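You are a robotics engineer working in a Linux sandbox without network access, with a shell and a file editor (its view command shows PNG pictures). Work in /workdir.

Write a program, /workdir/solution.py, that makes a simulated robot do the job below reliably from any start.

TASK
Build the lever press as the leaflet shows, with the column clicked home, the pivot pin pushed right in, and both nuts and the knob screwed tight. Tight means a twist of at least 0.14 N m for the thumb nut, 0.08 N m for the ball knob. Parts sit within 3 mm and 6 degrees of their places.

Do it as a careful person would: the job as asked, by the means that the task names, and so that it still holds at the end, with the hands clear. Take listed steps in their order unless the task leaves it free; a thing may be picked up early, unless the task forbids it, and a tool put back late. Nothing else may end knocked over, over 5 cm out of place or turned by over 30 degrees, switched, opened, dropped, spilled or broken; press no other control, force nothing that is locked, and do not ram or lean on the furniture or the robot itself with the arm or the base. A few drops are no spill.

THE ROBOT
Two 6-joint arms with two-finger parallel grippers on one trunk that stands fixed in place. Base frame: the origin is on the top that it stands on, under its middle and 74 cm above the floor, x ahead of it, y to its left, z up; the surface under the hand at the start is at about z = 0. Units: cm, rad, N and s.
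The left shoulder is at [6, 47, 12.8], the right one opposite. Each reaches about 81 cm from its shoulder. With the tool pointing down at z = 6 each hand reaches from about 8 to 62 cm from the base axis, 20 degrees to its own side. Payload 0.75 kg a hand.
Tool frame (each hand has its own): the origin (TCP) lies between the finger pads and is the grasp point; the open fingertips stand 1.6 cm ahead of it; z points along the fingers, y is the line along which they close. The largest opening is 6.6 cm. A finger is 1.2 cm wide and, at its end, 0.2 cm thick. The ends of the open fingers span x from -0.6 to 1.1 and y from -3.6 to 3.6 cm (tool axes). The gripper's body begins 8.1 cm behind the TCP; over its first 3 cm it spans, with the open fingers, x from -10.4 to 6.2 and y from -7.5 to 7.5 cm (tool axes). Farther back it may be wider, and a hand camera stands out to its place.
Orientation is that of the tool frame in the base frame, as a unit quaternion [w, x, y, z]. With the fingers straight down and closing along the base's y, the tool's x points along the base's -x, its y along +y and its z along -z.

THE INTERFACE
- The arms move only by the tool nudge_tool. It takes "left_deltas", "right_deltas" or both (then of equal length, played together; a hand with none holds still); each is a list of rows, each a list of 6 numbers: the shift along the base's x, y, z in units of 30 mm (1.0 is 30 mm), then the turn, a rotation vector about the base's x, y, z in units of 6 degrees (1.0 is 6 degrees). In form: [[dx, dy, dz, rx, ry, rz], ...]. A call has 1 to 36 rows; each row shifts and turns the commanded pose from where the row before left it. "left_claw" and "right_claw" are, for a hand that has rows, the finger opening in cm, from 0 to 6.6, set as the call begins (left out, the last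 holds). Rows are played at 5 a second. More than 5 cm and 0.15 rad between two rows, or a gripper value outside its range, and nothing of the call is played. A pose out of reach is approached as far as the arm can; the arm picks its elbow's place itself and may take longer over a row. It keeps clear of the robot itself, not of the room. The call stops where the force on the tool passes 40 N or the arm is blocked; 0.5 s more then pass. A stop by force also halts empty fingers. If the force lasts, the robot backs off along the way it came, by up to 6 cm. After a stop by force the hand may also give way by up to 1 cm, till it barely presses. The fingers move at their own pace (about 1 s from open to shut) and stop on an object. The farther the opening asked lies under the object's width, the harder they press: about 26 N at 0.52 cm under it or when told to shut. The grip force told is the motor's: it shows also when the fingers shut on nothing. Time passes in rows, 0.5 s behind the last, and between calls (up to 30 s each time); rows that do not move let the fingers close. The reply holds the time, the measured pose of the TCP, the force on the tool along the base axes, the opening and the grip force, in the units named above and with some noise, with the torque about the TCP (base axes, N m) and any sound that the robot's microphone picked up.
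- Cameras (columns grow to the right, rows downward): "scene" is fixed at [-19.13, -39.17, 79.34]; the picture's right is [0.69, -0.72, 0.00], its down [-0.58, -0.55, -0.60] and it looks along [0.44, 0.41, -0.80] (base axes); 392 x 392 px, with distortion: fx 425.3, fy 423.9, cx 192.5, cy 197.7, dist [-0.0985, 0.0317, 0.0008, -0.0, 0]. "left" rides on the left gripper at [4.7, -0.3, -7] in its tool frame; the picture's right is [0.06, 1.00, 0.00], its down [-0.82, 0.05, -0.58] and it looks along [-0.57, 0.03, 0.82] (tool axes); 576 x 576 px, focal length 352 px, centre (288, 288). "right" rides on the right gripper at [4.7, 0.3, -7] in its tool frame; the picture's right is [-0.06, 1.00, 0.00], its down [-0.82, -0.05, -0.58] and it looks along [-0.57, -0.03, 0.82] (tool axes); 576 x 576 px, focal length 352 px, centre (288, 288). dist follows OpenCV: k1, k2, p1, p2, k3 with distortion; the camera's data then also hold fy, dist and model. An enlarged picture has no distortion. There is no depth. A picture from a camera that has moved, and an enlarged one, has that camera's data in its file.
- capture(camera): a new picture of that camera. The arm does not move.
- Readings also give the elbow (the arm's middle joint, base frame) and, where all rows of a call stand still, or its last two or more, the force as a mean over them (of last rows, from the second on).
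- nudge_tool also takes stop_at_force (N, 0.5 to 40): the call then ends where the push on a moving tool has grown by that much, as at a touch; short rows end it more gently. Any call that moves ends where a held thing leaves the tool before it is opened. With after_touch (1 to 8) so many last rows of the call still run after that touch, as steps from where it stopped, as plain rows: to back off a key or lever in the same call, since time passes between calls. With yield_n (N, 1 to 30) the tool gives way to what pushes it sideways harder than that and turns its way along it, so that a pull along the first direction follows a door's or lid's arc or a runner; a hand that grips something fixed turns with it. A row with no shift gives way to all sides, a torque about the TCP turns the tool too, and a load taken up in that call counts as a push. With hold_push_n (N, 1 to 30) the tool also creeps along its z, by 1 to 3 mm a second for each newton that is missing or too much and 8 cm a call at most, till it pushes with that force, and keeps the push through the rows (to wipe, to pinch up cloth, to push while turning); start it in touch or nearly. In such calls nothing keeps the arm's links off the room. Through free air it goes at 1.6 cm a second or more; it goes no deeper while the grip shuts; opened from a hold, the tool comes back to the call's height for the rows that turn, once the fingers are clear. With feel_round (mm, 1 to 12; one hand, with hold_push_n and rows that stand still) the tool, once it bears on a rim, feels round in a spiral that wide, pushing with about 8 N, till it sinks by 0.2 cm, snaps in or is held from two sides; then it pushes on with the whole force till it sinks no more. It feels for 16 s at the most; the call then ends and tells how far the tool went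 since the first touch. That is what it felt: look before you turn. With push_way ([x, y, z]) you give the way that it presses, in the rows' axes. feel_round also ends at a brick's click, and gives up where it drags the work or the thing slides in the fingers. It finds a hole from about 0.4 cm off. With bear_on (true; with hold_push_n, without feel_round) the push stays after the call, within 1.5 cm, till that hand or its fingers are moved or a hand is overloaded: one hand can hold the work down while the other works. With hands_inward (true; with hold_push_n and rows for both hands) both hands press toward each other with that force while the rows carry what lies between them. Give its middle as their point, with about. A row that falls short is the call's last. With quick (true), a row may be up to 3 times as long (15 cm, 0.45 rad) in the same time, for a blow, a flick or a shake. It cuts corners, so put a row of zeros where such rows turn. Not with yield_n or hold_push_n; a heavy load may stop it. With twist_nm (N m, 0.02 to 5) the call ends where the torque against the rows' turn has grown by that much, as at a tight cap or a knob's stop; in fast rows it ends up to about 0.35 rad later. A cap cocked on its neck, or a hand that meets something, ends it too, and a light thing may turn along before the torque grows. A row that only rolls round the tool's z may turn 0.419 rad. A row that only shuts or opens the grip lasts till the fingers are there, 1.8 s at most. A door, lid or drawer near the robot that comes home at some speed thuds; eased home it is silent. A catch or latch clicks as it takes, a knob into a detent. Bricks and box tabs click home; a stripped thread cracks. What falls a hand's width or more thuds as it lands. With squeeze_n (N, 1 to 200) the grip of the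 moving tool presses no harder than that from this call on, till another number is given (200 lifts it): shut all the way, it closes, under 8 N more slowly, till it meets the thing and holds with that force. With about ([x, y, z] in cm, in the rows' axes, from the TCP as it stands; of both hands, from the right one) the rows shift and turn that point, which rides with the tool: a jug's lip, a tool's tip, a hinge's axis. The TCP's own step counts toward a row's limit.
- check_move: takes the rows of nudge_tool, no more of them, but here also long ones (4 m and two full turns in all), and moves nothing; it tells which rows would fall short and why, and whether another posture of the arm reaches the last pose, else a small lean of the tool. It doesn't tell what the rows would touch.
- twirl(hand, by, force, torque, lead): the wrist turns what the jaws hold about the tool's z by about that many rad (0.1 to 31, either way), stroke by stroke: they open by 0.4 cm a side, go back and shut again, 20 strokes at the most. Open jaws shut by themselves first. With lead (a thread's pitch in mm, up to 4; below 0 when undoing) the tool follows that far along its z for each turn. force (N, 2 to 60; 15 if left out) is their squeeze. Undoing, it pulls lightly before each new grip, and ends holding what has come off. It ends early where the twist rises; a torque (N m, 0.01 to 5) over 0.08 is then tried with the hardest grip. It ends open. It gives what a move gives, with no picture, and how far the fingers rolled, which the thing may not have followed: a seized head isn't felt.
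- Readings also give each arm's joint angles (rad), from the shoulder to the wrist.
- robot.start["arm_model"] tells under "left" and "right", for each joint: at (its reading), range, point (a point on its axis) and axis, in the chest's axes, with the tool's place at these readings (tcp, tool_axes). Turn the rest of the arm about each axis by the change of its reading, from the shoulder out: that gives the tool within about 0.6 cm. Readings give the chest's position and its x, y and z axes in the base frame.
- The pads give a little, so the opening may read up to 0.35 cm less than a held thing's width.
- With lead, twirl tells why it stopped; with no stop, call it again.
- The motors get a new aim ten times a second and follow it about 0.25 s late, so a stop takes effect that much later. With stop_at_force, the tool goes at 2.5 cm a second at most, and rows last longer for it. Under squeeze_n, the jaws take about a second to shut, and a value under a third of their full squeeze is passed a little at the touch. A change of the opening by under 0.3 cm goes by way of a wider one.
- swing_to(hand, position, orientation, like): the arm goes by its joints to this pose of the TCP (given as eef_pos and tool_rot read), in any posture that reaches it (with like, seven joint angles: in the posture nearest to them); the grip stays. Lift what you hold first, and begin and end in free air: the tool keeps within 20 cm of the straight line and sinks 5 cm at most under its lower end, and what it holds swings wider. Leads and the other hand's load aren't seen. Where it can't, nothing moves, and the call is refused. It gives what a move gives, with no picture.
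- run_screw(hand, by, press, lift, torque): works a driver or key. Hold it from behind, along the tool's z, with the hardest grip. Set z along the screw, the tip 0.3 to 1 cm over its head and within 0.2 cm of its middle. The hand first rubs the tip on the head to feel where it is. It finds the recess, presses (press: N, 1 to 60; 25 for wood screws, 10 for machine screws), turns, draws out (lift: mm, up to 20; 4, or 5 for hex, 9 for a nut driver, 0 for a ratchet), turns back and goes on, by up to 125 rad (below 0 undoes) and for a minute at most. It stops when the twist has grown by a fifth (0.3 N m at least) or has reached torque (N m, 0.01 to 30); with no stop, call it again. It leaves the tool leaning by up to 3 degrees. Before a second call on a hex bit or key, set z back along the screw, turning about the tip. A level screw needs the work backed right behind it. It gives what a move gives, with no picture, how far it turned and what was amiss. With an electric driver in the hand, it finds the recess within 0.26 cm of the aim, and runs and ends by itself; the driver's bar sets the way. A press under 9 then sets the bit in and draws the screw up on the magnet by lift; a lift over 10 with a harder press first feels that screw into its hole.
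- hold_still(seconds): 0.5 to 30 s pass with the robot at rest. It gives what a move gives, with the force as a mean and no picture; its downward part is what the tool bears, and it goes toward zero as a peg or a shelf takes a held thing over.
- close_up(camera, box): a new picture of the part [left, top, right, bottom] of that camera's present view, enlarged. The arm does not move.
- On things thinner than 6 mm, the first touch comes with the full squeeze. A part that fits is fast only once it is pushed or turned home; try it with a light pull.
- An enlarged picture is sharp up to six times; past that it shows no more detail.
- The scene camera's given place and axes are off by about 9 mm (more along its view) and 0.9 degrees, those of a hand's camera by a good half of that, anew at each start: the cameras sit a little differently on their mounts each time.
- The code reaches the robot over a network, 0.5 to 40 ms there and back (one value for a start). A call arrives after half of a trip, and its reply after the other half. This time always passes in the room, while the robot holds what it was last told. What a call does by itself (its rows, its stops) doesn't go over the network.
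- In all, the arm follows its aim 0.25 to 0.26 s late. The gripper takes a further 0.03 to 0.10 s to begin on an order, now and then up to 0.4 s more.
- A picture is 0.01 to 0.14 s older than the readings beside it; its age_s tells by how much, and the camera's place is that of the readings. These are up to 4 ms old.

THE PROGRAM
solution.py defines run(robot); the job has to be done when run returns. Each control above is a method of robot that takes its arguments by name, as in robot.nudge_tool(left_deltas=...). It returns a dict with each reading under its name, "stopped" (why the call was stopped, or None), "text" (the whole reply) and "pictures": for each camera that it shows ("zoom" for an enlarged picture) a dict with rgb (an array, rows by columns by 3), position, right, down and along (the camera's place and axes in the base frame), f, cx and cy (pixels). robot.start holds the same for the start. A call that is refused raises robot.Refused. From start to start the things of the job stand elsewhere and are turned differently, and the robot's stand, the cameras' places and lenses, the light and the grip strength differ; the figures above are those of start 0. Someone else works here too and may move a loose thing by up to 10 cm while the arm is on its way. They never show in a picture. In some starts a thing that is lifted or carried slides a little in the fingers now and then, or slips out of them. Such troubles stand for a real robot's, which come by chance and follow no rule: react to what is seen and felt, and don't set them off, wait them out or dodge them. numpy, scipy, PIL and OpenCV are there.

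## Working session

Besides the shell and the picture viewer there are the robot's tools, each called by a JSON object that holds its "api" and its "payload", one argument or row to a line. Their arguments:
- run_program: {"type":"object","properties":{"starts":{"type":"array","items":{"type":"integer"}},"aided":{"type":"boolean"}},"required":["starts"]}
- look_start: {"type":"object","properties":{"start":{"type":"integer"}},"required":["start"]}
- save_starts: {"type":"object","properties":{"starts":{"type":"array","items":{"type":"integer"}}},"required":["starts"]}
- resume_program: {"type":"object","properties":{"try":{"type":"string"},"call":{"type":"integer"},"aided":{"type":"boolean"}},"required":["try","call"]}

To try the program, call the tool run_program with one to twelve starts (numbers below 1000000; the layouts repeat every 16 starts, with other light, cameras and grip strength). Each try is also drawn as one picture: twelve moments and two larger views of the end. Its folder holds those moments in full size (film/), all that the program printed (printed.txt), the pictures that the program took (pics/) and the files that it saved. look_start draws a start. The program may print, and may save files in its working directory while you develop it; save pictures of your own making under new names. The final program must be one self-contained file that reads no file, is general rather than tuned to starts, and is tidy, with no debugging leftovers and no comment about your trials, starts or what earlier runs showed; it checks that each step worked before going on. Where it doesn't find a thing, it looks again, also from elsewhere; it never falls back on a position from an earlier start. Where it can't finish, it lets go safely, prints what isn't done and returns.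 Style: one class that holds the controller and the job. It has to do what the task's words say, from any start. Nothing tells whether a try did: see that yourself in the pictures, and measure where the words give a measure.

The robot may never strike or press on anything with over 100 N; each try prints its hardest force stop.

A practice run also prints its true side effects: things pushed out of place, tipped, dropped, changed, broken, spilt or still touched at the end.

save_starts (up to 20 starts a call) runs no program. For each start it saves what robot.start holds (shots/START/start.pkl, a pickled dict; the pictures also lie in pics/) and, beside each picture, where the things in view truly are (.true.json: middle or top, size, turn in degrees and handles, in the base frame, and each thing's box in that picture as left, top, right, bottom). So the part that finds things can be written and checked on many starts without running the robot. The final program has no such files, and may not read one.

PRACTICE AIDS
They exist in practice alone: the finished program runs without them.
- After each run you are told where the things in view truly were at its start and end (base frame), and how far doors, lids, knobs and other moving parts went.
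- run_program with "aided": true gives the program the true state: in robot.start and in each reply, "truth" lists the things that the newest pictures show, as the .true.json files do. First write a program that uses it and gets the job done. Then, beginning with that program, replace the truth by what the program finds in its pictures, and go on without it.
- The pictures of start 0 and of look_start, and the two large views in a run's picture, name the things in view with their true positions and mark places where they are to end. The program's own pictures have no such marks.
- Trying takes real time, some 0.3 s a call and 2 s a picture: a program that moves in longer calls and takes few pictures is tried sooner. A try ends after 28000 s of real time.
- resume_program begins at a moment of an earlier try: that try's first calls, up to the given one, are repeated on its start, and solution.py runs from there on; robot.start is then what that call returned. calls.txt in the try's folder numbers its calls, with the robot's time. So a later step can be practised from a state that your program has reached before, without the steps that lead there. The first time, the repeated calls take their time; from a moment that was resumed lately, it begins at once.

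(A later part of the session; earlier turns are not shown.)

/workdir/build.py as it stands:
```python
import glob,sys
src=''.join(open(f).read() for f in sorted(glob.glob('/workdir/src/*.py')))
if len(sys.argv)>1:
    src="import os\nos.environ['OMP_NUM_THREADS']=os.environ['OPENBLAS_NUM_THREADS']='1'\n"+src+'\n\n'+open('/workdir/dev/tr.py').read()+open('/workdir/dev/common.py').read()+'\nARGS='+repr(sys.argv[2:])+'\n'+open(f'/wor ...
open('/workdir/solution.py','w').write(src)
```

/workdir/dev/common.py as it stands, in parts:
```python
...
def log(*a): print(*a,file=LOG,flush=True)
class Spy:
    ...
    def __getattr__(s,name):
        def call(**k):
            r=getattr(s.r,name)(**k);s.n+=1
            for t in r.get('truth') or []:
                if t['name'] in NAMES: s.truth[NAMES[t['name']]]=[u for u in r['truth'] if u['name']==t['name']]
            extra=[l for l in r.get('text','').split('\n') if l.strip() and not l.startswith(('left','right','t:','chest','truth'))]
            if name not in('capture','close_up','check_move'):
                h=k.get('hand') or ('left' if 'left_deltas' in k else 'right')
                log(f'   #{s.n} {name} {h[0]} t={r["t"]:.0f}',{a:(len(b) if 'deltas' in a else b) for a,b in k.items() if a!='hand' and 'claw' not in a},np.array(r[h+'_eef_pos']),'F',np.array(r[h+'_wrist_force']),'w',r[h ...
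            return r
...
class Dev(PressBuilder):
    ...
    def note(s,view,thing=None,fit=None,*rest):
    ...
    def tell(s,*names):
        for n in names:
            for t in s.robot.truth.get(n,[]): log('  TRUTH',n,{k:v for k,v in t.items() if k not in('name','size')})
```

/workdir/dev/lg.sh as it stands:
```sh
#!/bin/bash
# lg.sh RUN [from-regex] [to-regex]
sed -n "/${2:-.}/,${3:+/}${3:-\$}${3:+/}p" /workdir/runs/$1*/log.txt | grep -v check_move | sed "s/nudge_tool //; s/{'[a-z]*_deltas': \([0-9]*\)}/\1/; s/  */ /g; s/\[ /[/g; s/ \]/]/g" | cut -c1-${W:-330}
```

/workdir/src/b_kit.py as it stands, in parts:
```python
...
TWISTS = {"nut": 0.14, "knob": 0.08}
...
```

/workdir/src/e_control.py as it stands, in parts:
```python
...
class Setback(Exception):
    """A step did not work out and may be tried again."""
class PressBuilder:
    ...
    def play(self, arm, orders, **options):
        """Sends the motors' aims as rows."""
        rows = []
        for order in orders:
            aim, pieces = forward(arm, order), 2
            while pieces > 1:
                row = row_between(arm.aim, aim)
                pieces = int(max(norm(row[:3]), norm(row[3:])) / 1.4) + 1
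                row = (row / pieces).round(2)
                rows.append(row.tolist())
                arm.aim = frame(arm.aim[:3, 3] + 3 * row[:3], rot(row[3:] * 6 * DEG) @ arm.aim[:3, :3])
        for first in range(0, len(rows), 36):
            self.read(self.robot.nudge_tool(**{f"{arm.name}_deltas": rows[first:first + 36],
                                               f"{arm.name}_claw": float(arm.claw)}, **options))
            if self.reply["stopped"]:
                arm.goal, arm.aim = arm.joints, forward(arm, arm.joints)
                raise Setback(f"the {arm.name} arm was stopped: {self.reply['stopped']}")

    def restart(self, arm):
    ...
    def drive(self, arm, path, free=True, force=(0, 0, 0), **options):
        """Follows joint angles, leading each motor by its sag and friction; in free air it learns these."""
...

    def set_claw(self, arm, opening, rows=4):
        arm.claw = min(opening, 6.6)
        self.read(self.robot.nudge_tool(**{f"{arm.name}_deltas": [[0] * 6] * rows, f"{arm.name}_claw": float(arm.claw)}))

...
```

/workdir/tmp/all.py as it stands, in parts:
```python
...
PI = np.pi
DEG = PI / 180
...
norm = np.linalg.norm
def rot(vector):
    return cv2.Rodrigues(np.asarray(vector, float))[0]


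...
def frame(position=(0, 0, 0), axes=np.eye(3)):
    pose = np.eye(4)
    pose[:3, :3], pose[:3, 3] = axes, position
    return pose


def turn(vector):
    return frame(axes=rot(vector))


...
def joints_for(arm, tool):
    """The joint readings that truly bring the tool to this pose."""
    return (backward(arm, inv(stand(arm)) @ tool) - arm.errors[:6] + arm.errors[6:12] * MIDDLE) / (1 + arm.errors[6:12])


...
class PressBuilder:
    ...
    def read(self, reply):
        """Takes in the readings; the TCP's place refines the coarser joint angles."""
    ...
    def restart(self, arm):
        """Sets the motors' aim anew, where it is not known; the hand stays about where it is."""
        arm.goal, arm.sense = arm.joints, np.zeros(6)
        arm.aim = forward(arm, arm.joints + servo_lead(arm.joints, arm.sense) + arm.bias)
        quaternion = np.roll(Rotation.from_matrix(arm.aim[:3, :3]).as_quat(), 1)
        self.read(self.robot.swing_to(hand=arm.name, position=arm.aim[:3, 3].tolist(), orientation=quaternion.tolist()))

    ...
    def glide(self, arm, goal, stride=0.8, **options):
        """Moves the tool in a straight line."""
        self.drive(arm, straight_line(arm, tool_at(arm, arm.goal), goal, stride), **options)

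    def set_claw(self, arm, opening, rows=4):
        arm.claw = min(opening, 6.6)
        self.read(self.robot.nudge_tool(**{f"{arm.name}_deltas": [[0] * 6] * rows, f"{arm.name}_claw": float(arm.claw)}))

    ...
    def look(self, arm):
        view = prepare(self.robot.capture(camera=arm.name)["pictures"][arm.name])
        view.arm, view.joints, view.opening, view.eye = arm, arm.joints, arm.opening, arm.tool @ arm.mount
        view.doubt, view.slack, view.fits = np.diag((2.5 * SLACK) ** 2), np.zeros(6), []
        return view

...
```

{"api": "run_program", "payload": {
  "starts": [7],
  "aided": true
}}

```text
start 7: the program ran to its end; ended at 218 s after 110 calls; force stops 0; side effects: pr nut2 is still touched; picture: runs/026_start7/film.png
truly, at the start (base frame, cm): press base middle [24.2, -1.9, 1.9], turned 52.0 degrees; die plate middle [39.5, 14.0, 0.5], turned -87.0 degrees; brass nest middle [40.4, 41.8, 1.2], turned 10.0 degrees; press head middle [15.2, 19.1, 4.4], turned -93.0 degrees; guide bush middle [51.7, -27.4, 1.9], turned 160.0 degrees; return spring middle [37.4, -4.2, 1.1], turned 124.0 degrees; steel ram middle [42.6, -15.5, 5.2], turned -74.0 degrees; finger guard middle [44.1, -20.5, 3.4], turned -74.0 degrees; red lever middle [31.9, -22.7, 1.6], turned -88.0 degrees; pivot pin middle [21.4, -28.6, 0.9], turned -114.0 degrees; thumb nut middle [24.5, 26.5, 0.7], turned 48.0 degrees; thumb nut middle [13.2, 31.8, 0.7], turned -160.0 degrees; square column middle [43.3, 27.5, 5.6], turned -95.0 degrees; ball knob middle [41.7, -44.3, 1.4], turned 52.0 degrees; wooden holder middle [43.3, -18.0, 1.5], turned -74.0 degrees; leaflet middle [60.2, 1.5, 13.3], turned -88.0 degrees
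truly, at the end (base frame, cm): press base middle [24.2, -1.9, 1.9], turned 52.0 degrees; die plate middle [24.5, -1.5, 1.9], turned -128.0 degrees; brass nest middle [40.4, 41.8, 1.2], turned 10.0 degrees; press head middle [15.2, 19.1, 4.4], turned -93.0 degrees; guide bush middle [51.7, -27.4, 1.9], turned 160.0 degrees; steel ram middle [42.6, -15.5, 5.2], turned -74.0 degrees; finger guard middle [44.1, -20.5, 3.4], turned -74.0 degrees; red lever middle [31.9, -22.7, 1.6], turned -88.0 degrees; pivot pin middle [21.4, -28.6, 0.9], turned -114.0 degrees; thumb nut middle [27.0, -3.5, 3.7], turned 73.0 degrees; square column middle [43.3, 27.5, 5.6], turned -95.0 degrees; ball knob middle [41.7, -44.3, 1.4], turned 52.0 degrees; wooden holder middle [43.3, -18.0, 1.5], turned -74.0 degrees; leaflet middle [60.2, 1.5, 13.3], turned -88.0 degrees
```

```bash
cd /workdir && dev/lg.sh 026 CHECKPOINT
```

```text
CHECKPOINT survey 48
===== plate
left 2.13911416727076 0.0 [-3.06 1.97 -3.32 1.05 0.46 -1.53]
 #50 l t=104 25 [39.75 13.72 6.9] F [-12.3 11.7 1.] w 6.63 0.0 
 #51 l t=105 2 [39.82 13.6 6.92] F [-7.9 9.3 1.3] w 5.6 0.0 
 fit#52 plate 0.75 len 85 [0.02 0.06 0.13] [0.08 0.3 0.1]
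 #53 l t=107 5 [39.54 13.9 4.33] F [0.8 -2. 6.1] w 5.6 0.1 
 fit#54 plate 0.77 len 88 [0.01 -0.03 0.09] [-0.17 -0.18 0.18]
 #55 l t=108 4 [39.69 13.91 3.11] F [2.9 -2.9 5.5] w 5.6 0.0 
 #56 l t=110 5 [39.69 13.9 1.88] F [3. -2.3 5.6] w 5.6 0.0 
 fit#57 plate 0.75 len 81 [0. 0.04 0.11] [-0.14 -0.33 -0.01]
 #58 l t=112 4 [39.64 13.91 1.75] F [2.1 -3.6 7.2] w 3.96 32.8 
 #59 l t=114 7 [39.71 13.94 5.9] F [-0.1 1. -12.3] w 3.96 33.0 
 fit#60 plate held 0.75 len 81 [-0. -0.01 -0.02] [-0.08 0.12 -0.03]
 #62 l t=117 13 [24.9 -1.87 7.31] F [-8.5 22.8 -4.1] w 3.96 32.8 
 fit#63 plate held 0.72 len 81 [0. -0. -0.01] [-0.1 -0.04 -0.03]
 fit#63 base 0.71 len 111 [0.08 0.08 0.17] [-0.57 0.17 -0.04]
 #64 l t=119 4 [24.47 -1.69 5.81] F [6. -12.1 1.4] w 3.96 32.9 
 fit#65 plate held 0.71 len 81 [0. -0.03 -0.03] [-0.21 -0.04 -0.01]
 fit#65 base 0.72 len 80 [0.01 -0. 0.16] [-0.44 0.24 -0.07]
 #66 l t=121 8 [24.39 -1.83 5.98] F [1.5 -3.7 4.4] w 3.96 33.2 
 #67 l t=123 9 [24.21 -2.01 6.06] F [1.4 -3.8 4.5] w 3.96 33.2 
 #68 l t=126 9 [24.59 -1.72 5.95] F [2.7 -3.6 4.1] w 3.96 32.7 
 #69 l t=128 9 [24.46 -1.84 6.22] F [1.8 -3.7 4.2] w 3.96 33.2 
 #70 l t=130 9 [24.74 -1.64 5.91] F [1.9 -3.5 4.6] w 3.96 33.0 
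 #71 l t=133 9 [24.53 -1.71 5.95] F [0. -0.2 3.7] w 3.96 33.1 
 #72 l t=135 9 [24.57 -1.78 6.05] F [2.5 -3.1 4.7] w 3.96 32.8 
 settled [0.03 -0. 2.68]
 #73 l t=137 6 [24.53 -1.77 4.89] F [-0.6 1.7 2.1] w 3.96 33.3 
 entered [-0.02 0.04 1.53]
 TRUTH plate {'centre': [24.5, -1.5, 3.5], 'yaw': -128.0, 'tilt': 0, 'foot_top_z': [3.0, 4.1]}
 #75 l t=139 7 [24.56 -1.9 3.5] F [3.1 -5.1 3.8] w 3.96 32.4 
left [0.03 -0.1 0.13]
 #76 l t=140 2 [24.58 -1.85 3.39] F [-5.8 13.5 -6.5] w 3.96 33.6 
 #77 l t=141 4 [24.63 -1.92 3.45] F [2.9 -8.2 -1.5] w 5.36 0.1 
 #78 l t=144 9 [24.7 -1.92 8.17] F [-0.8 -0.1 -8.5] w 5.36 0.0 
 fit#79 plate 0.68 len 80 [0.02 -0.02 0.09] [-0.14 0.04 0.34]
 TRUTH plate {'centre': [24.5, -1.5, 1.9], 'yaw': -128.0, 'tilt': 0, 'foot_top_z': [1.4, 2.4]}
 TRUTH base {'centre': [24.2, -1.9, 1.9], 'yaw': 52.0, 'tilt': 0, 'foot_top_z': [0.0, 3.8]}
===== nut
left 2.458791440689216 0.0 [-0.95 0.44 -3.95 -0.67 1.46 2.58]
 #84 l t=150 30 [13.12 31.47 7.22] F [-1.2 0.2 8.2] w 5.36 0.1 
 #85 l t=152 2 [13.12 31.49 7.2] F [-0.3 -0.8 7.3] w 3.87 0.1 
 fit#86 nut 0.64 len 20 [0.03 0.1 0.23] [0.05 -0.06 -2.02]
 #87 l t=153 5 [13.11 31.67 4.8] F [-1.7 -1.1 8.5] w 3.87 0.0 
 fit#88 nut 0.65 len 19 [-0.01 -0. 0.15] [-0.02 -0.05 -1.61]
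 #89 l t=155 4 [13.09 31.75 3.43] F [-0.3 -1.1 9.1] w 3.87 0.0 
 #90 l t=157 8 [12.91 31.81 3.44] F [2.3 -0.6 8.9] w 3.87 0.1 
 #91 l t=159 8 [12.91 31.66 3.41] F [0.5 -0.7 8.9] w 3.87 0.1 
 #92 l t=160 4 [12.9 31.66 2.23] F [-0.8 -1.5 8.8] w 3.87 0.1 
 fit#93 nut 0.68 len 18 [0. -0.01 0.08] [0.04 -0.08 -0.75]
 #94 l t=162 4 [12.9 31.67 2.2] F [0.4 -0.5 11.4] w 2.08 33.1 
 #95 l t=164 7 [12.86 31.65 6.59] F [0.2 -3.6 -11.4] w 2.08 32.8 
 fit#96 nut held 0.74 len 15 [0.01 0. -0.05] [0.7 -0.17 0.02]
 #98 l t=171 32 [26.75 -3.46 8.06] F [2.6 -5.4 5.4] w 2.08 32.6 
 fit#99 nut held 0.80 len 15 [-0. 0.01 -0.02] [0.57 -0.05 -0.02]
 fit#99 plate 0.73 len 74 [-0.03 -0.03 0.05] [0.33 0.65 -0.35]
 #100 l t=173 4 [26.93 -3.7 6.64] F [1.1 -4.6 7.1] w 2.08 32.4 
 fit#101 nut held 0.79 len 15 [0. -0. -0.02] [0.17 -0.05 -0.01]
 fit#101 plate 0.73 len 69 [-0. 0.03 0.07] [0.12 0.71 0.04]
 #102 l t=175 10 [26.79 -3.65 6.13] F [2. -4.1 5.9] w 2.08 32.6 
 #103 l t=178 10 [26.96 -3.49 6.15] F [1.2 -1.7 4.] w 2.08 32.8 
 #104 l t=180 10 [26.9 -3.44 6.32] F [2.1 -2.8 5.2] w 2.08 33.2 
 #105 l t=183 10 [26.98 -3.6 6.46] F [2.3 -4. 6.1] w 2.08 33.1 
 #106 l t=186 10 [26.86 -3.58 6.42] F [1.9 -3.8 5.6] w 2.08 32.9 
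 settled [-0.06 -0.03 1.72]
 #107 l t=187 6 [26.85 -3.55 5.37] F [4.2 -8.9 13.4] w 2.08 33.4 
 entered [-0.06 -0. 0.66]
 TRUTH nut {'centre': [24.5, 26.5, 0.7], 'yaw': 48.0, 'tilt': 0, 'foot_top_z': [0.0, 1.4]}
 TRUTH nut {'centre': [27.0, -3.5, 3.7], 'yaw': -120.0, 'tilt': 0, 'foot_top_z': [3.0, 4.4]}
CHECKPOINT nut 108
[1.17 0.73 1.03 0.04 1.34 -0.06]
 #109 twirl l t=218 {'by': 6.3, 'force': 15, 'torque': 0.2, 'lead': 1.0} [26.98 -3.63 5.84] F [4.4 -11.7 4.8] w 2.22 12.6 fingers rolled: 2.88 | strokes: 5 | stopped: the arm has no room for the strokes
 TRUTH nut {'centre': [24.5, 26.5, 0.7], 'yaw': 48.0, 'tilt': 0, 'foot_top_z': [0.0, 1.4]}
 TRUTH nut {'centre': [27.0, -3.5, 3.7], 'yaw': 73.0, 'tilt': 0, 'foot_top_z': [3.0, 4.4]}
```

```bash
cd /workdir && cat > dev/t3.py <<'E'
def run(robot):
    b=Dev(robot,'026','nut');a=b.arms[0];b.read(robot.start)
    def st():
        t=[t for t in b.robot.truth.get('nut',[]) if t['centre'][2]>2]
        log('     q6 %.3f'%a.joints[5],'T',b.reply['left_ft_torque'],t and (t[0]['centre'],t[0]['yaw'],t[0]['tilt']))
    def roll(by,**k):
        n=int(abs(by)/0.4)+1
        z=a.aim[:3,2];row=np.r_[0,0,0,z*by/n/(6*DEG)].round(2)
        for _ in range(n): a.aim=frame(a.aim[:3,3],rot(row[3:]*6*DEG)@a.aim[:3,:3])
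        b.read(b.robot.nudge_tool(left_deltas=[row.tolist()]*n,**k))
    for k in range(3):
        roll(0.9);st()
    for s in range(7):
        b.set_claw(a,3.0,2);roll(-5.6);st();b.set_claw(a,0,2)
        b.read(b.robot.nudge_tool(left_deltas=[[0,0,-.03,0,0,0]]))
        for k in range(4):
            roll(1.4);st()
        b.look(a);st()
E
python3 build.py t3
```

```text
(no output)
```

{"api": "resume_program", "payload": {
  "try": "026_start7",
  "call": 108,
  "aided": true
}}

```text
start 7: the program ran to its end; ended at 275 s after 66 calls; force stops 0; side effects: pr plate is still touched; picture: runs/027_start7/film.png
truly, at the start (base frame, cm): press base middle [24.2, -1.9, 1.9], turned 52.0 degrees; die plate middle [39.5, 14.0, 0.5], turned -87.0 degrees; brass nest middle [40.4, 41.8, 1.2], turned 10.0 degrees; press head middle [15.2, 19.1, 4.4], turned -93.0 degrees; guide bush middle [51.7, -27.4, 1.9], turned 160.0 degrees; return spring middle [37.4, -4.2, 1.1], turned 124.0 degrees; steel ram middle [42.6, -15.5, 5.2], turned -74.0 degrees; finger guard middle [44.1, -20.5, 3.4], turned -74.0 degrees; red lever middle [31.9, -22.7, 1.6], turned -88.0 degrees; pivot pin middle [21.4, -28.6, 0.9], turned -114.0 degrees; thumb nut middle [24.5, 26.5, 0.7], turned 48.0 degrees; thumb nut middle [13.2, 31.8, 0.7], turned -160.0 degrees; square column middle [43.3, 27.5, 5.6], turned -95.0 degrees; ball knob middle [41.7, -44.3, 1.4], turned 52.0 degrees; wooden holder middle [43.3, -18.0, 1.5], turned -74.0 degrees; leaflet middle [60.2, 1.5, 13.3], turned -88.0 degrees
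truly, at the end (base frame, cm): press base middle [24.5, -2.4, 1.9], turned 50.0 degrees; die plate middle [24.7, -2.0, 1.9], turned -129.0 degrees; brass nest middle [40.4, 41.8, 1.2], turned 10.0 degrees; press head middle [15.2, 19.1, 4.4], turned -93.0 degrees; guide bush middle [51.7, -27.4, 1.9], turned 160.0 degrees; steel ram middle [42.6, -15.5, 5.2], turned -74.0 degrees; finger guard middle [44.1, -20.5, 3.4], turned -74.0 degrees; red lever middle [31.9, -22.7, 1.6], turned -88.0 degrees; pivot pin middle [21.4, -28.6, 0.9], turned -114.0 degrees; thumb nut middle [27.2, -4.1, 3.1], turned -176.0 degrees; square column middle [43.3, 27.5, 5.6], turned -95.0 degrees; ball knob middle [41.7, -44.3, 1.4], turned 52.0 degrees; wooden holder middle [43.3, -18.0, 1.5], turned -74.0 degrees; leaflet middle [60.2, 1.5, 13.3], turned -88.0 degrees
```

```bash
cd /workdir && dev/lg.sh 027 | paste -sd' ' | sed 's/ #/\n#/g' | cut -c1-200
```

```text
#109 l t=189 3 [26.87 -3.58 5.34] F [4.5 -10. 10.8] w 2.09 32.9   q6 -0.949 T [0.63, 0.25, -0.02] ([27.0, -3.5, 3.7], -172.0, 0) 
#110 l t=190 3 [26.88 -3.6 5.31] F [5.5 -9.7 12.3] w 2.1 33.6   q6 -1.852 T [0.75, 0.33, 0.0] ([27.0, -3.5, 3.7], 136.0, 0) 
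#111 l t=191 3 [26.88 -3.62 5.29] F [4.1 -8.5 8.5] w 2.1 32.9   q6 -2.751 T [0.55, 0.09, 0.03] ([27.0, -3.5, 3.7], 84.0, 0) 
#112 l t=192 2 [26.87 -3.57 5.21] F [0.4 1.8 5.2] w 3.01 0.1  
#113 l t=196 14 [26.8 -3.44 4.61] F [5.5 -10.1 4.1] w 3.01 0.1   q6 2.827 T [0.37, 0.1, -0.06] ([27.0, -3.5, 3.7], 84.0, 0) 
#114 l t=197 2 [26.87 -3.45 4.59] F [3.4 -5.3 3.8] w 2.08 33.2  
#115 l t=197 1 [26.87 -3.45 4.59] F [3.7 -7. 6.5] w 2.08 32.9  
#116 l t=199 4 [27.04 -3.52 4.58] F [-3.5 10.1 0.3] w 2.08 32.6   q6 1.450 T [0.03, 0.06, 0.08] ([27.0, -3.5, 3.6], 4.0, 0) 
#117 l t=200 4 [26.94 -3.69 4.57] F [3.7 -8.1 2.6] w 2.08 33.1   q6 0.052 T [0.35, 0.26, -0.02] ([27.0, -3.4, 3.6], -78.0, 0) 
#118 l t=202 4 [26.76 -3.62 4.56] F [-0.1 -3.9 2.4] w 2.09 32.7   q6 -1.358 T [-0.22, 0.04, 0.1] ([27.0, -3.4, 3.6], -159.0, 0) 
#119 l t=203 4 [26.76 -3.45 4.53] F [0.2 1.4 4.1] w 2.09 32.6   q6 -2.751 T [-0.33, -0.02, 0.05] ([27.0, -3.4, 3.6], 121.0, 0)  q6 -2.751 T [-0.33, -0.02, 0.05] ([27.0, -3.4, 3.6], 121.0, 0) 
#121 l t=204 2 [26.77 -3.51 4.39] F [0. -0.9 1.8] w 3.01 0.1  
#122 l t=208 14 [26.78 -3.43 4.38] F [4.7 -8.8 3.] w 3.01 0.1   q6 2.820 T [0.34, 0.11, -0.04] ([27.0, -3.4, 3.6], 121.0, 0) 
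#123 l t=209 2 [26.84 -3.38 4.35] F [-6.2 16.4 0.7] w 2.11 32.6  
#124 l t=209 1 [26.84 -3.38 4.34] F [-5.6 14.2 0.5] w 2.11 32.6  
#125 l t=211 4 [27.03 -3.49 4.35] F [1.9 -3.8 0.1] w 2.1 33.5   q6 1.450 T [0.59, 0.15, 0.01] ([27.0, -3.4, 3.5], 40.0, 0) 
#126 l t=212 4 [26.94 -3.65 4.32] F [3. -5.5 1.6] w 2.09 33.0   q6 0.051 T [-0.03, 0.29, 0.02] ([27.0, -3.4, 3.5], -41.0, 0) 
#127 l t=213 4 [26.72 -3.6 4.3] F [6.7 -14.6 4.5] w 2.09 33.0   q6 -1.349 T [-0.1, 0.04, 0.11] ([27.0, -3.4, 3.5], -122.0, 0) 
#128 l t=215 4 [26.74 -3.4 4.28] F [-3.6 7.4 -0.6] w 2.09 33.4   q6 -2.752 T [-0.34, -0.05, 0.06] ([27.0, -3.4, 3.5], 158.0, 0)  q6 -2.752 T [-0.34, -0.05, 0.06] ([27.0, -3.4, 3.5], 158.0, 0) 
#130 l t=216 2 [26.56 -3.55 4.31] F [-1.1 -0.9 2.4] w 3.01 0.0  
#131 l t=219 14 [26.77 -3.51 4.31] F [-1.7 2.5 -0.6] w 2.99 0.0   q6 2.813 T [-0.4, -0.27, 0.0] ([27.0, -3.4, 3.5], 157.0, 0) 
#132 l t=220 2 [26.89 -3.52 4.28] F [2.6 -6.5 1.5] w 2.09 32.8  
#133 l t=221 1 [26.89 -3.52 4.28] F [7.2 -16.1 5.4] w 2.09 32.5  
#134 l t=223 4 [26.88 -3.52 4.27] F [3.9 -5.6 2.9] w 2.1 33.6   q6 1.450 T [0.04, 0.09, 0.08] ([27.0, -3.4, 3.5], 76.0, 0) 
#135 l t=224 4 [26.87 -3.5 4.29] F [2. -6.2 4.2] w 2.1 33.2   q6 0.049 T [0.29, 0.35, 0.11] ([27.0, -3.4, 3.4], -5.0, 0) 
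#136 l t=225 4 [26.9 -3.49 4.29] F [2.2 -1.6 0.8] w 2.1 32.9   q6 -1.354 T [0.54, 0.34, -0.01] ([27.0, -3.4, 3.4], -86.0, 0) 
#137 l t=227 4 [26.9 -3.52 4.28] F [0.7 -0.7 0.] w 2.1 32.9   q6 -2.751 T [0.27, 0.12, 0.05] ([27.0, -3.4, 3.4], -166.0, 0)  q6 -2.751 T [0.27, 0.12, 0.05] ([27.0, -3.4, 3.4], -166.0, 0) 
#139 l t=228 2 [26.68 -3.62 4.33] F [4.6 -13.4 3.3] w 2.95 0.1  
#140 l t=231 14 [26.84 -3.48 4.31] F [4.4 -9.3 3.6] w 2.99 0.0   q6 2.822 T [0.44, 0.09, -0.03] ([27.0, -3.4, 3.4], -167.0, 0) 
#141 l t=232 2 [26.86 -3.5 4.29] F [0.8 -3.3 1.9] w 2.11 33.1  
#142 l t=233 1 [26.86 -3.5 4.29] F [0.8 -3.2 3.7] w 2.11 33.0  
#143 l t=234 4 [26.86 -3.51 4.29] F [-1.6 3.6 1.6] w 2.08 32.3   q6 1.450 T [-0.1, 0.01, 0.13] ([27.0, -3.4, 3.4], 112.0, 0) 
#144 l t=236 4 [26.85 -3.5 4.31] F [1.7 -3.1 4.4] w 2.08 33.0   q6 0.047 T [0.33, 0.41, 0.1] ([27.0, -3.4, 3.3], 31.0, 0) 
#145 l t=237 4 [26.86 -3.49 4.3] F [1. -0.8 2.] w 2.08 33.6   q6 -1.344 T [0.37, 0.36, 0.1] ([27.0, -3.4, 3.3], -49.0, 0) 
#146 l t=239 4 [26.86 -3.51 4.29] F [8.4 -18.9 9.8] w 2.08 32.6   q6 -2.749 T [0.61, 0.08, -0.01] ([27.0, -3.4, 3.3], -130.0, 0)  q6 -2.749 T [0.61, 0.08, -0.01] ([27.0, -3.4, 3.3], -130.0, 0) 
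#148 l t=240 2 [26.64 -3.66 4.34] F [0.9 -4.7 2.5] w 2.99 0.1  
#149 l t=243 14 [26.78 -3.45 4.31] F [1.6 -4.8 2.6] w 3.01 0.0   q6 2.824 T [0.35, 0.04, -0.04] ([27.0, -3.4, 3.3], -130.0, 0) 
#150 l t=244 2 [26.85 -3.44 4.3] F [2. -6.5 4.7] w 2.12 33.7  
#151 l t=245 1 [26.85 -3.44 4.3] F [-2.7 7.1 3.3] w 2.12 32.8  
#152 l t=246 4 [26.88 -3.48 4.3] F [3. -7.1 4.] w 2.11 32.8   q6 1.450 T [0.62, 0.18, 0.04] ([27.0, -3.4, 3.3], 148.0, 0) 
#153 l t=248 4 [26.86 -3.49 4.32] F [-6.3 15. -0.3] w 2.11 33.1   q6 0.052 T [-0.37, 0.04, 0.12] ([27.0, -3.4, 3.3], 67.0, 0) 
#154 l t=249 4 [26.85 -3.48 4.31] F [1.3 -2.2 2.2] w 2.11 33.3   q6 -1.340 T [0.18, 0.23, 0.11] ([27.0, -3.4, 3.2], -13.0, 0) 
#155 l t=251 4 [26.85 -3.47 4.31] F [-3. 7.5 0.6] w 2.11 32.9   q6 -2.749 T [-0.22, 0.1, 0.11] ([27.0, -3.4, 3.2], -94.0, 0)  q6 -2.749 T [-0.22, 0.1, 0.11] ([27.0, -3.4, 3.2], -94.0, 0) 
#157 l t=252 2 [26.63 -3.67 4.31] F [5. -14.8 7.] w 2.97 0.1  
#158 l t=255 14 [27. -3.57 4.29] F [3.3 -6. 4.3] w 2.99 0.2   q6 2.812 T [0.33, 0.0, -0.1] ([27.0, -3.4, 3.2], -95.0, 0) 
#159 l t=256 2 [26.89 -3.56 4.3] F [-2.1 3. 1.8] w 2.08 33.1  
#160 l t=257 1 [26.89 -3.56 4.29] F [3.6 -9. 4.8] w 2.08 33.1  
#161 l t=258 4 [26.74 -3.54 4.29] F [-1.5 3.2 3.3] w 2.13 33.6   q6 1.445 T [-0.23, -0.01, 0.08] ([27.0, -3.4, 3.2], -176.0, 0) 
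#162 l t=260 4 [26.77 -3.39 4.3] F [-6.2 15.1 1.9] w 2.09 33.2   q6 0.047 T [-0.32, 0.07, 0.12] ([27.0, -3.4, 3.2], 104.0, 0) 
#163 l t=261 4 [26.94 -3.41 4.31] F [4.6 -9.5 7.6] w 2.1 33.1   q6 -1.335 T [0.82, 0.34, 0.14] ([27.0, -3.4, 3.1], 24.0, 0) 
#164 l t=263 4 [26.94 -3.56 4.3] F [2.9 -9.5 5.3] w 2.07 32.4   q6 -2.738 T [0.48, 0.22, 0.06] ([27.0, -3.4, 3.1], -57.0, 0)  q6 -2.738 T [0.48, 0.22, 0.06] ([27.0, -3.4, 3.1], -57.0, 0) 
#166 l t=264 2 [26.79 -3.53 4.31] F [-4.1 11. 0.8] w 2.96 0.1  
#167 l t=267 14 [26.81 -3.43 4.32] F [-1.6 4.6 3.1] w 2.96 0.2   q6 2.827 T [0.4, 0.11, -0.02] ([27.0, -3.4, 3.1], -57.0, 0) 
#168 l t=268 2 [26.84 -3.47 4.31] F [-5.4 12.4 1.3] w 2.14 32.6  
#169 l t=269 1 [26.84 -3.47 4.31] F [0.6 -1.4 5.4] w 2.14 33.4  
#170 l t=270 4 [26.84 -3.53 4.28] F [0.3 -0.1 4.2] w 2.1 33.1   q6 1.468 T [-0.09, 0.06, 0.26] ([27.0, -3.4, 3.1], -138.0, 0) 
#171 l t=272 4 [26.49 -2.97 4.26] F [-1.4 4.3 13.5] w 1.89 33.0   q6 0.068 T [-0.18, -0.26, 0.21] ([27.1, -3.6, 3.1], -175.0, 0) 
#172 l t=273 4 [28.04 -2.72 4.28] F [6. -11.4 2.7] w 0.01 25.5 stopped in row 4 (left hand): the held thing left the tool; the commanded pose is now the measured one  q6 -1.044 T [0.12, -0.03, -0.05] 
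#173 l t=275 4 [28.32 -2.7 4.27] F [7.1 -13.3 1.9] w 0.01 25.6   q6 -2.431 T [0.03, -0.05, 0.01] ([27.2, -4.1, 3.1], -176.0, 0)  q6 -2.431 T [0.03, -0.05, 0.01] ([27.2, -4.1, 3.1], -176.0, 0)
```

```bash
cd /workdir
python3 - <<'E'
p='src/e_control.py';s=open(p).read()
s=s.replace('''                pieces = int(max(norm(row[:3]), norm(row[3:])) / 1.4) + 1
''','''                rolling = max(norm(row[:3]), norm(np.cross(row[3:], aim[:3, 2]))) < 0.03
                pieces = int(max(norm(row[:3]), norm(row[3:])) / (3.9 if rolling else 1.4)) + 1
''')
s=s.replace('''                raise Setback(f"the {arm.name} arm was stopped: {self.reply['stopped']}")
''','''                if "twist" in self.reply["stopped"] and "twist_nm" in options:
                    return
                raise Setback(f"the {arm.name} arm was stopped: {self.reply['stopped']}")
''')
s=s.replace('''    def set_claw(self''','''    def spin(self, arm, tool, roll, pace=0.38, **options):
        """Rolls the wrist to that angle with the tool at that place; gives how far it turned, clockwise from behind."""
        start, joints = arm.joints[5], joints_for(arm, tool)
        path = [np.append(joints[:5], angle) for angle in np.linspace(start, arm.side * roll, int(abs(arm.side * roll - start) / pace) + 2)]
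        arm.goal, arm.sense = path[0], np.zeros(6)
        self.drive(arm, path, free=False, **options)
        return arm.side * (arm.joints[5] - start)

    def set_claw(self''')
open(p,'w').write(s)
p='dev/common.py';s=open(p).read()
s=s.replace("""'w',r[h+'_width'],r[h+'_gripper_force'],' | '.join(extra))""","""'w',r[h+'_width'],round(r[h+'_gripper_force']),*(['Tz',r[h+'_ft_torque'][2]] if 'twist_nm' in k else []),' | '.join(extra).replace('; the commanded pose is now the measured one',''))""")
s=s.replace("""log('  TRUTH',n,{k:v for k,v in t.items() if k not in('name','size')})""","""log('  TRUTH',n,*[v for k,v in t.items() if k not in('name','size')])""")
open(p,'w').write(s)
E
cat > src/h_steps.py <<'E'

    def screw(self, arm, thing, home):
        """Turns the load down its thread, stroke by stroke, until it is tight on two fresh grips."""
        width, turned, firm = arm.opening, 0.0, 0
        height = (arm.tool - home)[2, 3]
        while turned < 70:
            tool = frame(Z * max(height - PITCH * turned / (2 * PI), 0.05)) @ home
            stroke = self.spin(arm, tool, 2.8, 0.06 if firm else 0.3, force=-2 * Z, twist_nm=1.25 * TWISTS[thing.name])
            turned += stroke
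            firm = (firm * (stroke < 0.4) + 1) * bool(self.reply["stopped"])
            self.note("stroke", round(stroke, 2), round(turned, 1), firm, (arm.tool - home)[:3, 3])
            self.tell(thing.name)
            if firm > 2:
                return
            self.spin(arm, tool, arm.side * arm.joints[5])
            self.set_claw(arm, width + 1.0, 2)
            self.spin(arm, tool, -1 if firm else -2.8)
            arm.bias[:5] += 0.5 * np.clip(arm.goal - arm.joints, -0.01, 0.01)[:5]
            self.note("open", (arm.tool - tool)[:3, 3])
            self.set_claw(arm, 0, 2)
        raise Setback(f"the {thing.name} does not take on its thread")
E
sed -i 's/^TWISTS = .*/&\nPITCH = 0.1/' src/b_kit.py
cat > dev/t3.py <<'E'
def run(robot):
    b=Dev(robot,'026','nut');a=b.arms[0];b.read(robot.start)
    b.screw(a,a.load,b.home)
    for tw in (.2,.25,.3,.35):
        b.spin(a,frame(.05*Z)@b.home,a.side*a.joints[5]);b.set_claw(a,3,2);b.spin(a,frame(.05*Z)@b.home,-1);b.set_claw(a,0,2)
        log(tw,b.spin(a,frame(.05*Z)@b.home,-.3,.04,twist_nm=tw));b.tell('nut')
E
python3 build.py t3
```

```text
(no output)
```

{"api": "resume_program", "payload": {
  "try": "026_start7",
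  "call": 108,
  "aided": true
}}

```text
start 7: the program crashed; ended at 283 s after 36 calls; force stops 0; side effects: pr nut2 is still touched; picture: runs/028_start7/film.png
truly, at the start (base frame, cm): press base middle [24.2, -1.9, 1.9], turned 52.0 degrees; die plate middle [39.5, 14.0, 0.5], turned -87.0 degrees; brass nest middle [40.4, 41.8, 1.2], turned 10.0 degrees; press head middle [15.2, 19.1, 4.4], turned -93.0 degrees; guide bush middle [51.7, -27.4, 1.9], turned 160.0 degrees; return spring middle [37.4, -4.2, 1.1], turned 124.0 degrees; steel ram middle [42.6, -15.5, 5.2], turned -74.0 degrees; finger guard middle [44.1, -20.5, 3.4], turned -74.0 degrees; red lever middle [31.9, -22.7, 1.6], turned -88.0 degrees; pivot pin middle [21.4, -28.6, 0.9], turned -114.0 degrees; thumb nut middle [24.5, 26.5, 0.7], turned 48.0 degrees; thumb nut middle [13.2, 31.8, 0.7], turned -160.0 degrees; square column middle [43.3, 27.5, 5.6], turned -95.0 degrees; ball knob middle [41.7, -44.3, 1.4], turned 52.0 degrees; wooden holder middle [43.3, -18.0, 1.5], turned -74.0 degrees; leaflet middle [60.2, 1.5, 13.3], turned -88.0 degrees
truly, at the end (base frame, cm): press base middle [24.5, -2.4, 1.9], turned 50.0 degrees; die plate middle [24.9, -2.1, 1.9], turned -130.0 degrees; brass nest middle [40.4, 41.8, 1.2], turned 10.0 degrees; press head middle [15.2, 19.1, 4.4], turned -93.0 degrees; guide bush middle [51.7, -27.4, 1.9], turned 160.0 degrees; return spring middle [37.4, -4.2, 1.1], turned 124.0 degrees; steel ram middle [42.6, -15.5, 5.2], turned -74.0 degrees; finger guard middle [44.1, -20.5, 3.4], turned -74.0 degrees; red lever middle [31.9, -22.7, 1.6], turned -88.0 degrees; pivot pin middle [21.4, -28.6, 0.9], turned -114.0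 degrees; thumb nut middle [27.3, -4.1, 3.1], turned -160.0 degrees; square column middle [43.3, 27.5, 5.6], turned -95.0 degrees; ball knob middle [41.7, -44.3, 1.4], turned 52.0 degrees; wooden holder middle [43.3, -18.0, 1.5], turned -74.0 degrees; leaflet middle [60.2, 1.5, 13.3], turned -88.0 degrees
Traceback (most recent call last):
  File "solution.py", line 1308, in run
    b.screw(a,a.load,b.home)
    ~~~~~~~^^^^^^^^^^^^^^^^^
  File "solution.py", line 1211, in screw
    stroke = self.spin(arm, tool, 2.8, 0.06 if firm else 0.3, force=-2 * Z, twist_nm=1.25 * TWISTS[thing.name])
  File "solution.py", line 796, in spin
    self.drive(arm, path, free=False, **options)
    ~~~~~~~~~~^^^^^^^^^^^^^^^^^^^^^^^^^^^^^^^^^^
  File "solution.py", line 764, in drive
    self.play(arm, orders + orders[-1:], **options)
    ~~~~~~~~~^^^^^^^^^^^^^^^^^^^^^^^^^^^^^^^^^^^^^^
  File "solution.py", line 737, in play
    raise Setback(f"the {arm.name} arm was stopped: {self.reply['stopped']}")
<run_path>.Setback: the left arm was stopped: stopped in row 15 (left hand): the held thing left the tool; the commanded pose is now the measured one
```

```bash
cd /workdir && dev/lg.sh 028 | grep -v "24.5, 26.5" | grep "twist\|stroke\|open\|TRUTH\|^0" | cut -c1-260
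```

```text
 #109 l t=191 {'left_deltas': 12, 'twist_nm': 0.17500000000000002} [26.89 -3.57 5.33] F [-2.3 4.1 -3.3] w 2.07 33 Tz 0.11 
 stroke 2.74 2.7 0 [-0.02 -0.03 0.63]
 TRUTH nut [27.0, -3.5, 3.7] 82.0 0 [3.0, 4.4]
 open [0.12 0. 0.06]
 #114 l t=205 {'left_deltas': 21, 'twist_nm': 0.17500000000000002} [26.92 -3.59 5.36] F [1.2 -2.8 0.3] w 2.09 34 Tz 0.04 
 stroke 5.6 8.3 0 [0.01 -0.04 0.65]
 TRUTH nut [27.0, -3.5, 3.6] 118.0 0 [2.9, 4.3]
 open [0. -0.01 0.09]
 #119 l t=219 {'left_deltas': 21, 'twist_nm': 0.17500000000000002} [26.91 -3.57 5.34] F [-5.1 11.6 0.2] w 2.09 33 Tz 0.11 
 stroke 5.6 13.9 0 [-0. -0.02 0.64]
 TRUTH nut [27.0, -3.5, 3.5] 154.0 0 [2.8, 4.2]
 open [-0. 0.02 0.07]
 #124 l t=232 {'left_deltas': 21, 'twist_nm': 0.17500000000000002} [26.86 -3.56 5.26] F [-2.4 5.6 0.3] w 2.08 33 Tz 0.04 
 stroke 5.6 19.5 0 [-0.05 -0. 0.56]
 TRUTH nut [27.0, -3.5, 3.4] -170.0 0 [2.7, 4.1]
 open [-0.01 -0.03 0.15]
 #129 l t=244 {'left_deltas': 21, 'twist_nm': 0.17500000000000002} [26.87 -3.57 5.23] F [3. -9.2 4.2] w 2.09 32 Tz 0.07 
 stroke 5.6 25.1 0 [-0.04 -0.02 0.53]
 TRUTH nut [27.0, -3.5, 3.3] -134.0 0 [2.6, 4.0]
 open [0.15 -0.02 0.22]
 #134 l t=259 {'left_deltas': 21, 'twist_nm': 0.17500000000000002} [26.94 -3.61 5.14] F [3.4 -7. 4.5] w 2.11 33 Tz 0.06 
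 stroke 5.6 30.7 0 [0.02 -0.06 0.44]
 TRUTH nut [27.0, -3.5, 3.2] -97.0 0 [2.5, 3.9]
 open [-0.02 -0.02 0.33]
 #139 l t=272 {'left_deltas': 21, 'twist_nm': 0.17500000000000002} [26.91 -3.61 5.14] F [2.9 -6.9 6.3] w 2.07 33 Tz 0.02 
 stroke 5.6 36.3 0 [-0. -0.06 0.44]
 TRUTH nut [27.0, -3.5, 3.1] -61.0 0 [2.4, 3.8]
 open [-0. 0.03 0.24]
 #144 l t=284 {'left_deltas': 21, 'twist_nm': 0.17500000000000002} [27.68 -2.79 4.99] F [5.1 -9.2 3.6] w 0.01 25 Tz 0.0 stopped in row 15 (left hand): the held thing left the tool
```

```bash
cd /workdir && cat > dev/t3.py <<'E'
def run(robot):
    b=Dev(robot,'026','nut');a=b.arms[0];b.read(robot.start);a.claw=3.1
    b.restart(a)
    tool=frame(-.25*Z)@b.home
    b.glide(a,frame(-.1*Z)@tool@turn(Z*a.side*(a.joints[5]-joints_for(a,tool)[5])),.2,free=False)
    b.spin(a,tool,-2.5);b.set_claw(a,0,2);log((a.tool-b.home)[:3,3])
    b.spin(a,tool,-1.9)
    for k in range(26):
        b.spin(a,tool,-1.9+.06*(k+1))
        t=[t for t in b.robot.truth['nut'] if t['centre'][2]>2][0]
        log('@ %.2f lag %.0f'%(-1.9+.06*(k+1),1000*a.side*(a.goal[5]-a.joints[5])),'T',b.reply['left_ft_torque'],t['yaw'],(a.tool-b.home)[:3,3],a.opening)
E
python3 build.py t3
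```

```text
(no output)
```

{"api": "resume_program", "payload": {
  "try": "028_start7",
  "call": 142,
  "aided": true
}}

```text
start 7: the program ran to its end; ended at 314 s after 31 calls; force stops 0; side effects: pr nut2 is still touched; picture: runs/029_start7/film.png
truly, at the start (base frame, cm): press base middle [24.2, -1.9, 1.9], turned 52.0 degrees; die plate middle [39.5, 14.0, 0.5], turned -87.0 degrees; brass nest middle [40.4, 41.8, 1.2], turned 10.0 degrees; press head middle [15.2, 19.1, 4.4], turned -93.0 degrees; guide bush middle [51.7, -27.4, 1.9], turned 160.0 degrees; return spring middle [37.4, -4.2, 1.1], turned 124.0 degrees; steel ram middle [42.6, -15.5, 5.2], turned -74.0 degrees; finger guard middle [44.1, -20.5, 3.4], turned -74.0 degrees; red lever middle [31.9, -22.7, 1.6], turned -88.0 degrees; pivot pin middle [21.4, -28.6, 0.9], turned -114.0 degrees; thumb nut middle [24.5, 26.5, 0.7], turned 48.0 degrees; thumb nut middle [13.2, 31.8, 0.7], turned -160.0 degrees; square column middle [43.3, 27.5, 5.6], turned -95.0 degrees; ball knob middle [41.7, -44.3, 1.4], turned 52.0 degrees; wooden holder middle [43.3, -18.0, 1.5], turned -74.0 degrees; leaflet middle [60.2, 1.5, 13.3], turned -88.0 degrees
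truly, at the end (base frame, cm): press base middle [24.2, -1.9, 1.9], turned 52.0 degrees; die plate middle [24.5, -1.5, 1.9], turned -128.0 degrees; brass nest middle [40.4, 41.8, 1.2], turned 10.0 degrees; press head middle [15.2, 19.1, 4.4], turned -93.0 degrees; guide bush middle [51.7, -27.4, 1.9], turned 160.0 degrees; return spring middle [37.4, -4.2, 1.1], turned 124.0 degrees; steel ram middle [42.6, -15.5, 5.2], turned -74.0 degrees; finger guard middle [44.1, -20.5, 3.4], turned -74.0 degrees; red lever middle [31.9, -22.7, 1.6], turned -88.0 degrees; pivot pin middle [21.4, -28.6, 0.9], turned -114.0 degrees; thumb nut middle [27.0, -3.5, 3.1], turned -157.0 degrees; square column middle [43.3, 27.5, 5.6], turned -95.0 degrees; ball knob middle [41.7, -44.3, 1.4], turned 52.0 degrees; wooden holder middle [43.3, -18.0, 1.5], turned -74.0 degrees; leaflet middle [60.2, 1.5, 13.3], turned -88.0 degrees
```

```bash
cd /workdir && dev/lg.sh 029 | grep  "^@\|^\[\|stopped\|swing\|crack\|sound"
```

```text
 #109 swing_to l t=279 {'position': [27.164328561538895, -3.7952366762339382, 6.897011295257197], 'orientation': [0.03428801196837726, 0.7308910909442673, -0.6810657102004416, 0.02778567621496971]} [26.91 -3.53 5.1] F [4.1 -9.4 -0.7] w 3.07 0 
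[0.02 0.07 -0.39]
@ -1.84 lag 3 T [-0.02, 0.07, 0.08] -97.0 [0.06 0.04 -0.38] 2.2
@ -1.78 lag -2 T [-0.27, -0.1, 0.07] -101.0 [0.06 0.04 -0.37] 2.17
@ -1.72 lag -3 T [0.6, 0.33, 0.02] -104.0 [0.07 0.03 -0.39] 2.17
@ -1.66 lag -0 T [0.21, 0.13, 0.09] -108.0 [0.07 0.02 -0.38] 2.17
@ -1.60 lag -3 T [-0.42, -0.11, 0.1] -111.0 [0.07 0.02 -0.38] 2.17
@ -1.54 lag -2 T [0.14, 0.1, 0.03] -115.0 [0.08 0.01 -0.39] 2.17
@ -1.48 lag -0 T [0.24, 0.07, 0.08] -118.0 [0.08 0.01 -0.38] 2.17
@ -1.42 lag 1 T [0.4, 0.17, 0.11] -121.0 [0.08 0.01 -0.38] 2.17
@ -1.36 lag 1 T [-0.21, -0.21, 0.14] -125.0 [0.08 -0. -0.38] 2.17
@ -1.30 lag 4 T [0.14, -0.03, 0.18] -128.0 [0.08 -0.01 -0.38] 2.17
@ -1.24 lag 6 T [0.17, 0.02, 0.18] -131.0 [0.08 -0.01 -0.38] 2.17
@ -1.18 lag 7 T [-0.03, -0.04, 0.13] -134.0 [0.08 -0.01 -0.4] 2.16
@ -1.12 lag 4 T [0.31, 0.04, 0.13] -134.0 [0.1 -0.02 -0.39] 2.15
@ -1.06 lag -2 T [-0.12, -0.14, 0.1] -134.0 [0.07 -0.01 -0.38] 2.12
@ -1.00 lag 5 T [-0.08, -0.06, 0.18] -134.0 [0.07 -0.02 -0.37] 2.11
@ -0.94 lag 6 T [-0.3, -0.23, 0.26] -136.0 [0.05 -0.02 -0.37] 2.08
@ -0.88 lag 7 T [0.06, -0.05, 0.24] -139.0 [0.04 -0.02 -0.37] 2.08
@ -0.82 lag 14 T [0.28, 0.06, 0.3] -142.0 [0.04 -0.02 -0.37] 2.08
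@ -0.76 lag 11 T [-0.26, -0.25, 0.34] -145.0 [0.03 -0.02 -0.37] 2.13
@ -0.70 lag 17 T [0.47, 0.33, 0.41] -147.0 [0.01 -0.05 -0.37] 2.13
@ -0.64 lag 25 T [0.33, 0.17, 0.42] -150.0 [-0.01 -0.05 -0.37] 2.13
@ -0.58 lag 24 T [-0.23, -0.34, 0.42] -152.0 [-0.03 -0.05 -0.37] 2.12
@ -0.52 lag 26 T [-0.17, 0.1, 0.5] -155.0 [-0.02 -0.04 -0.37] 2.12
@ -0.46 lag 30 T [0.17, 0.11, 0.52] -156.0 [-0.05 -0.01 -0.37] 2.13
@ -0.40 lag 28 T [-0.29, 0.0, 0.52] -157.0 [-0.09 0.03 -0.36] 2.12
@ -0.34 lag 21 T [-0.16, -0.25, 0.44] -157.0 [-0.14 0.06 -0.37] 2.17
```

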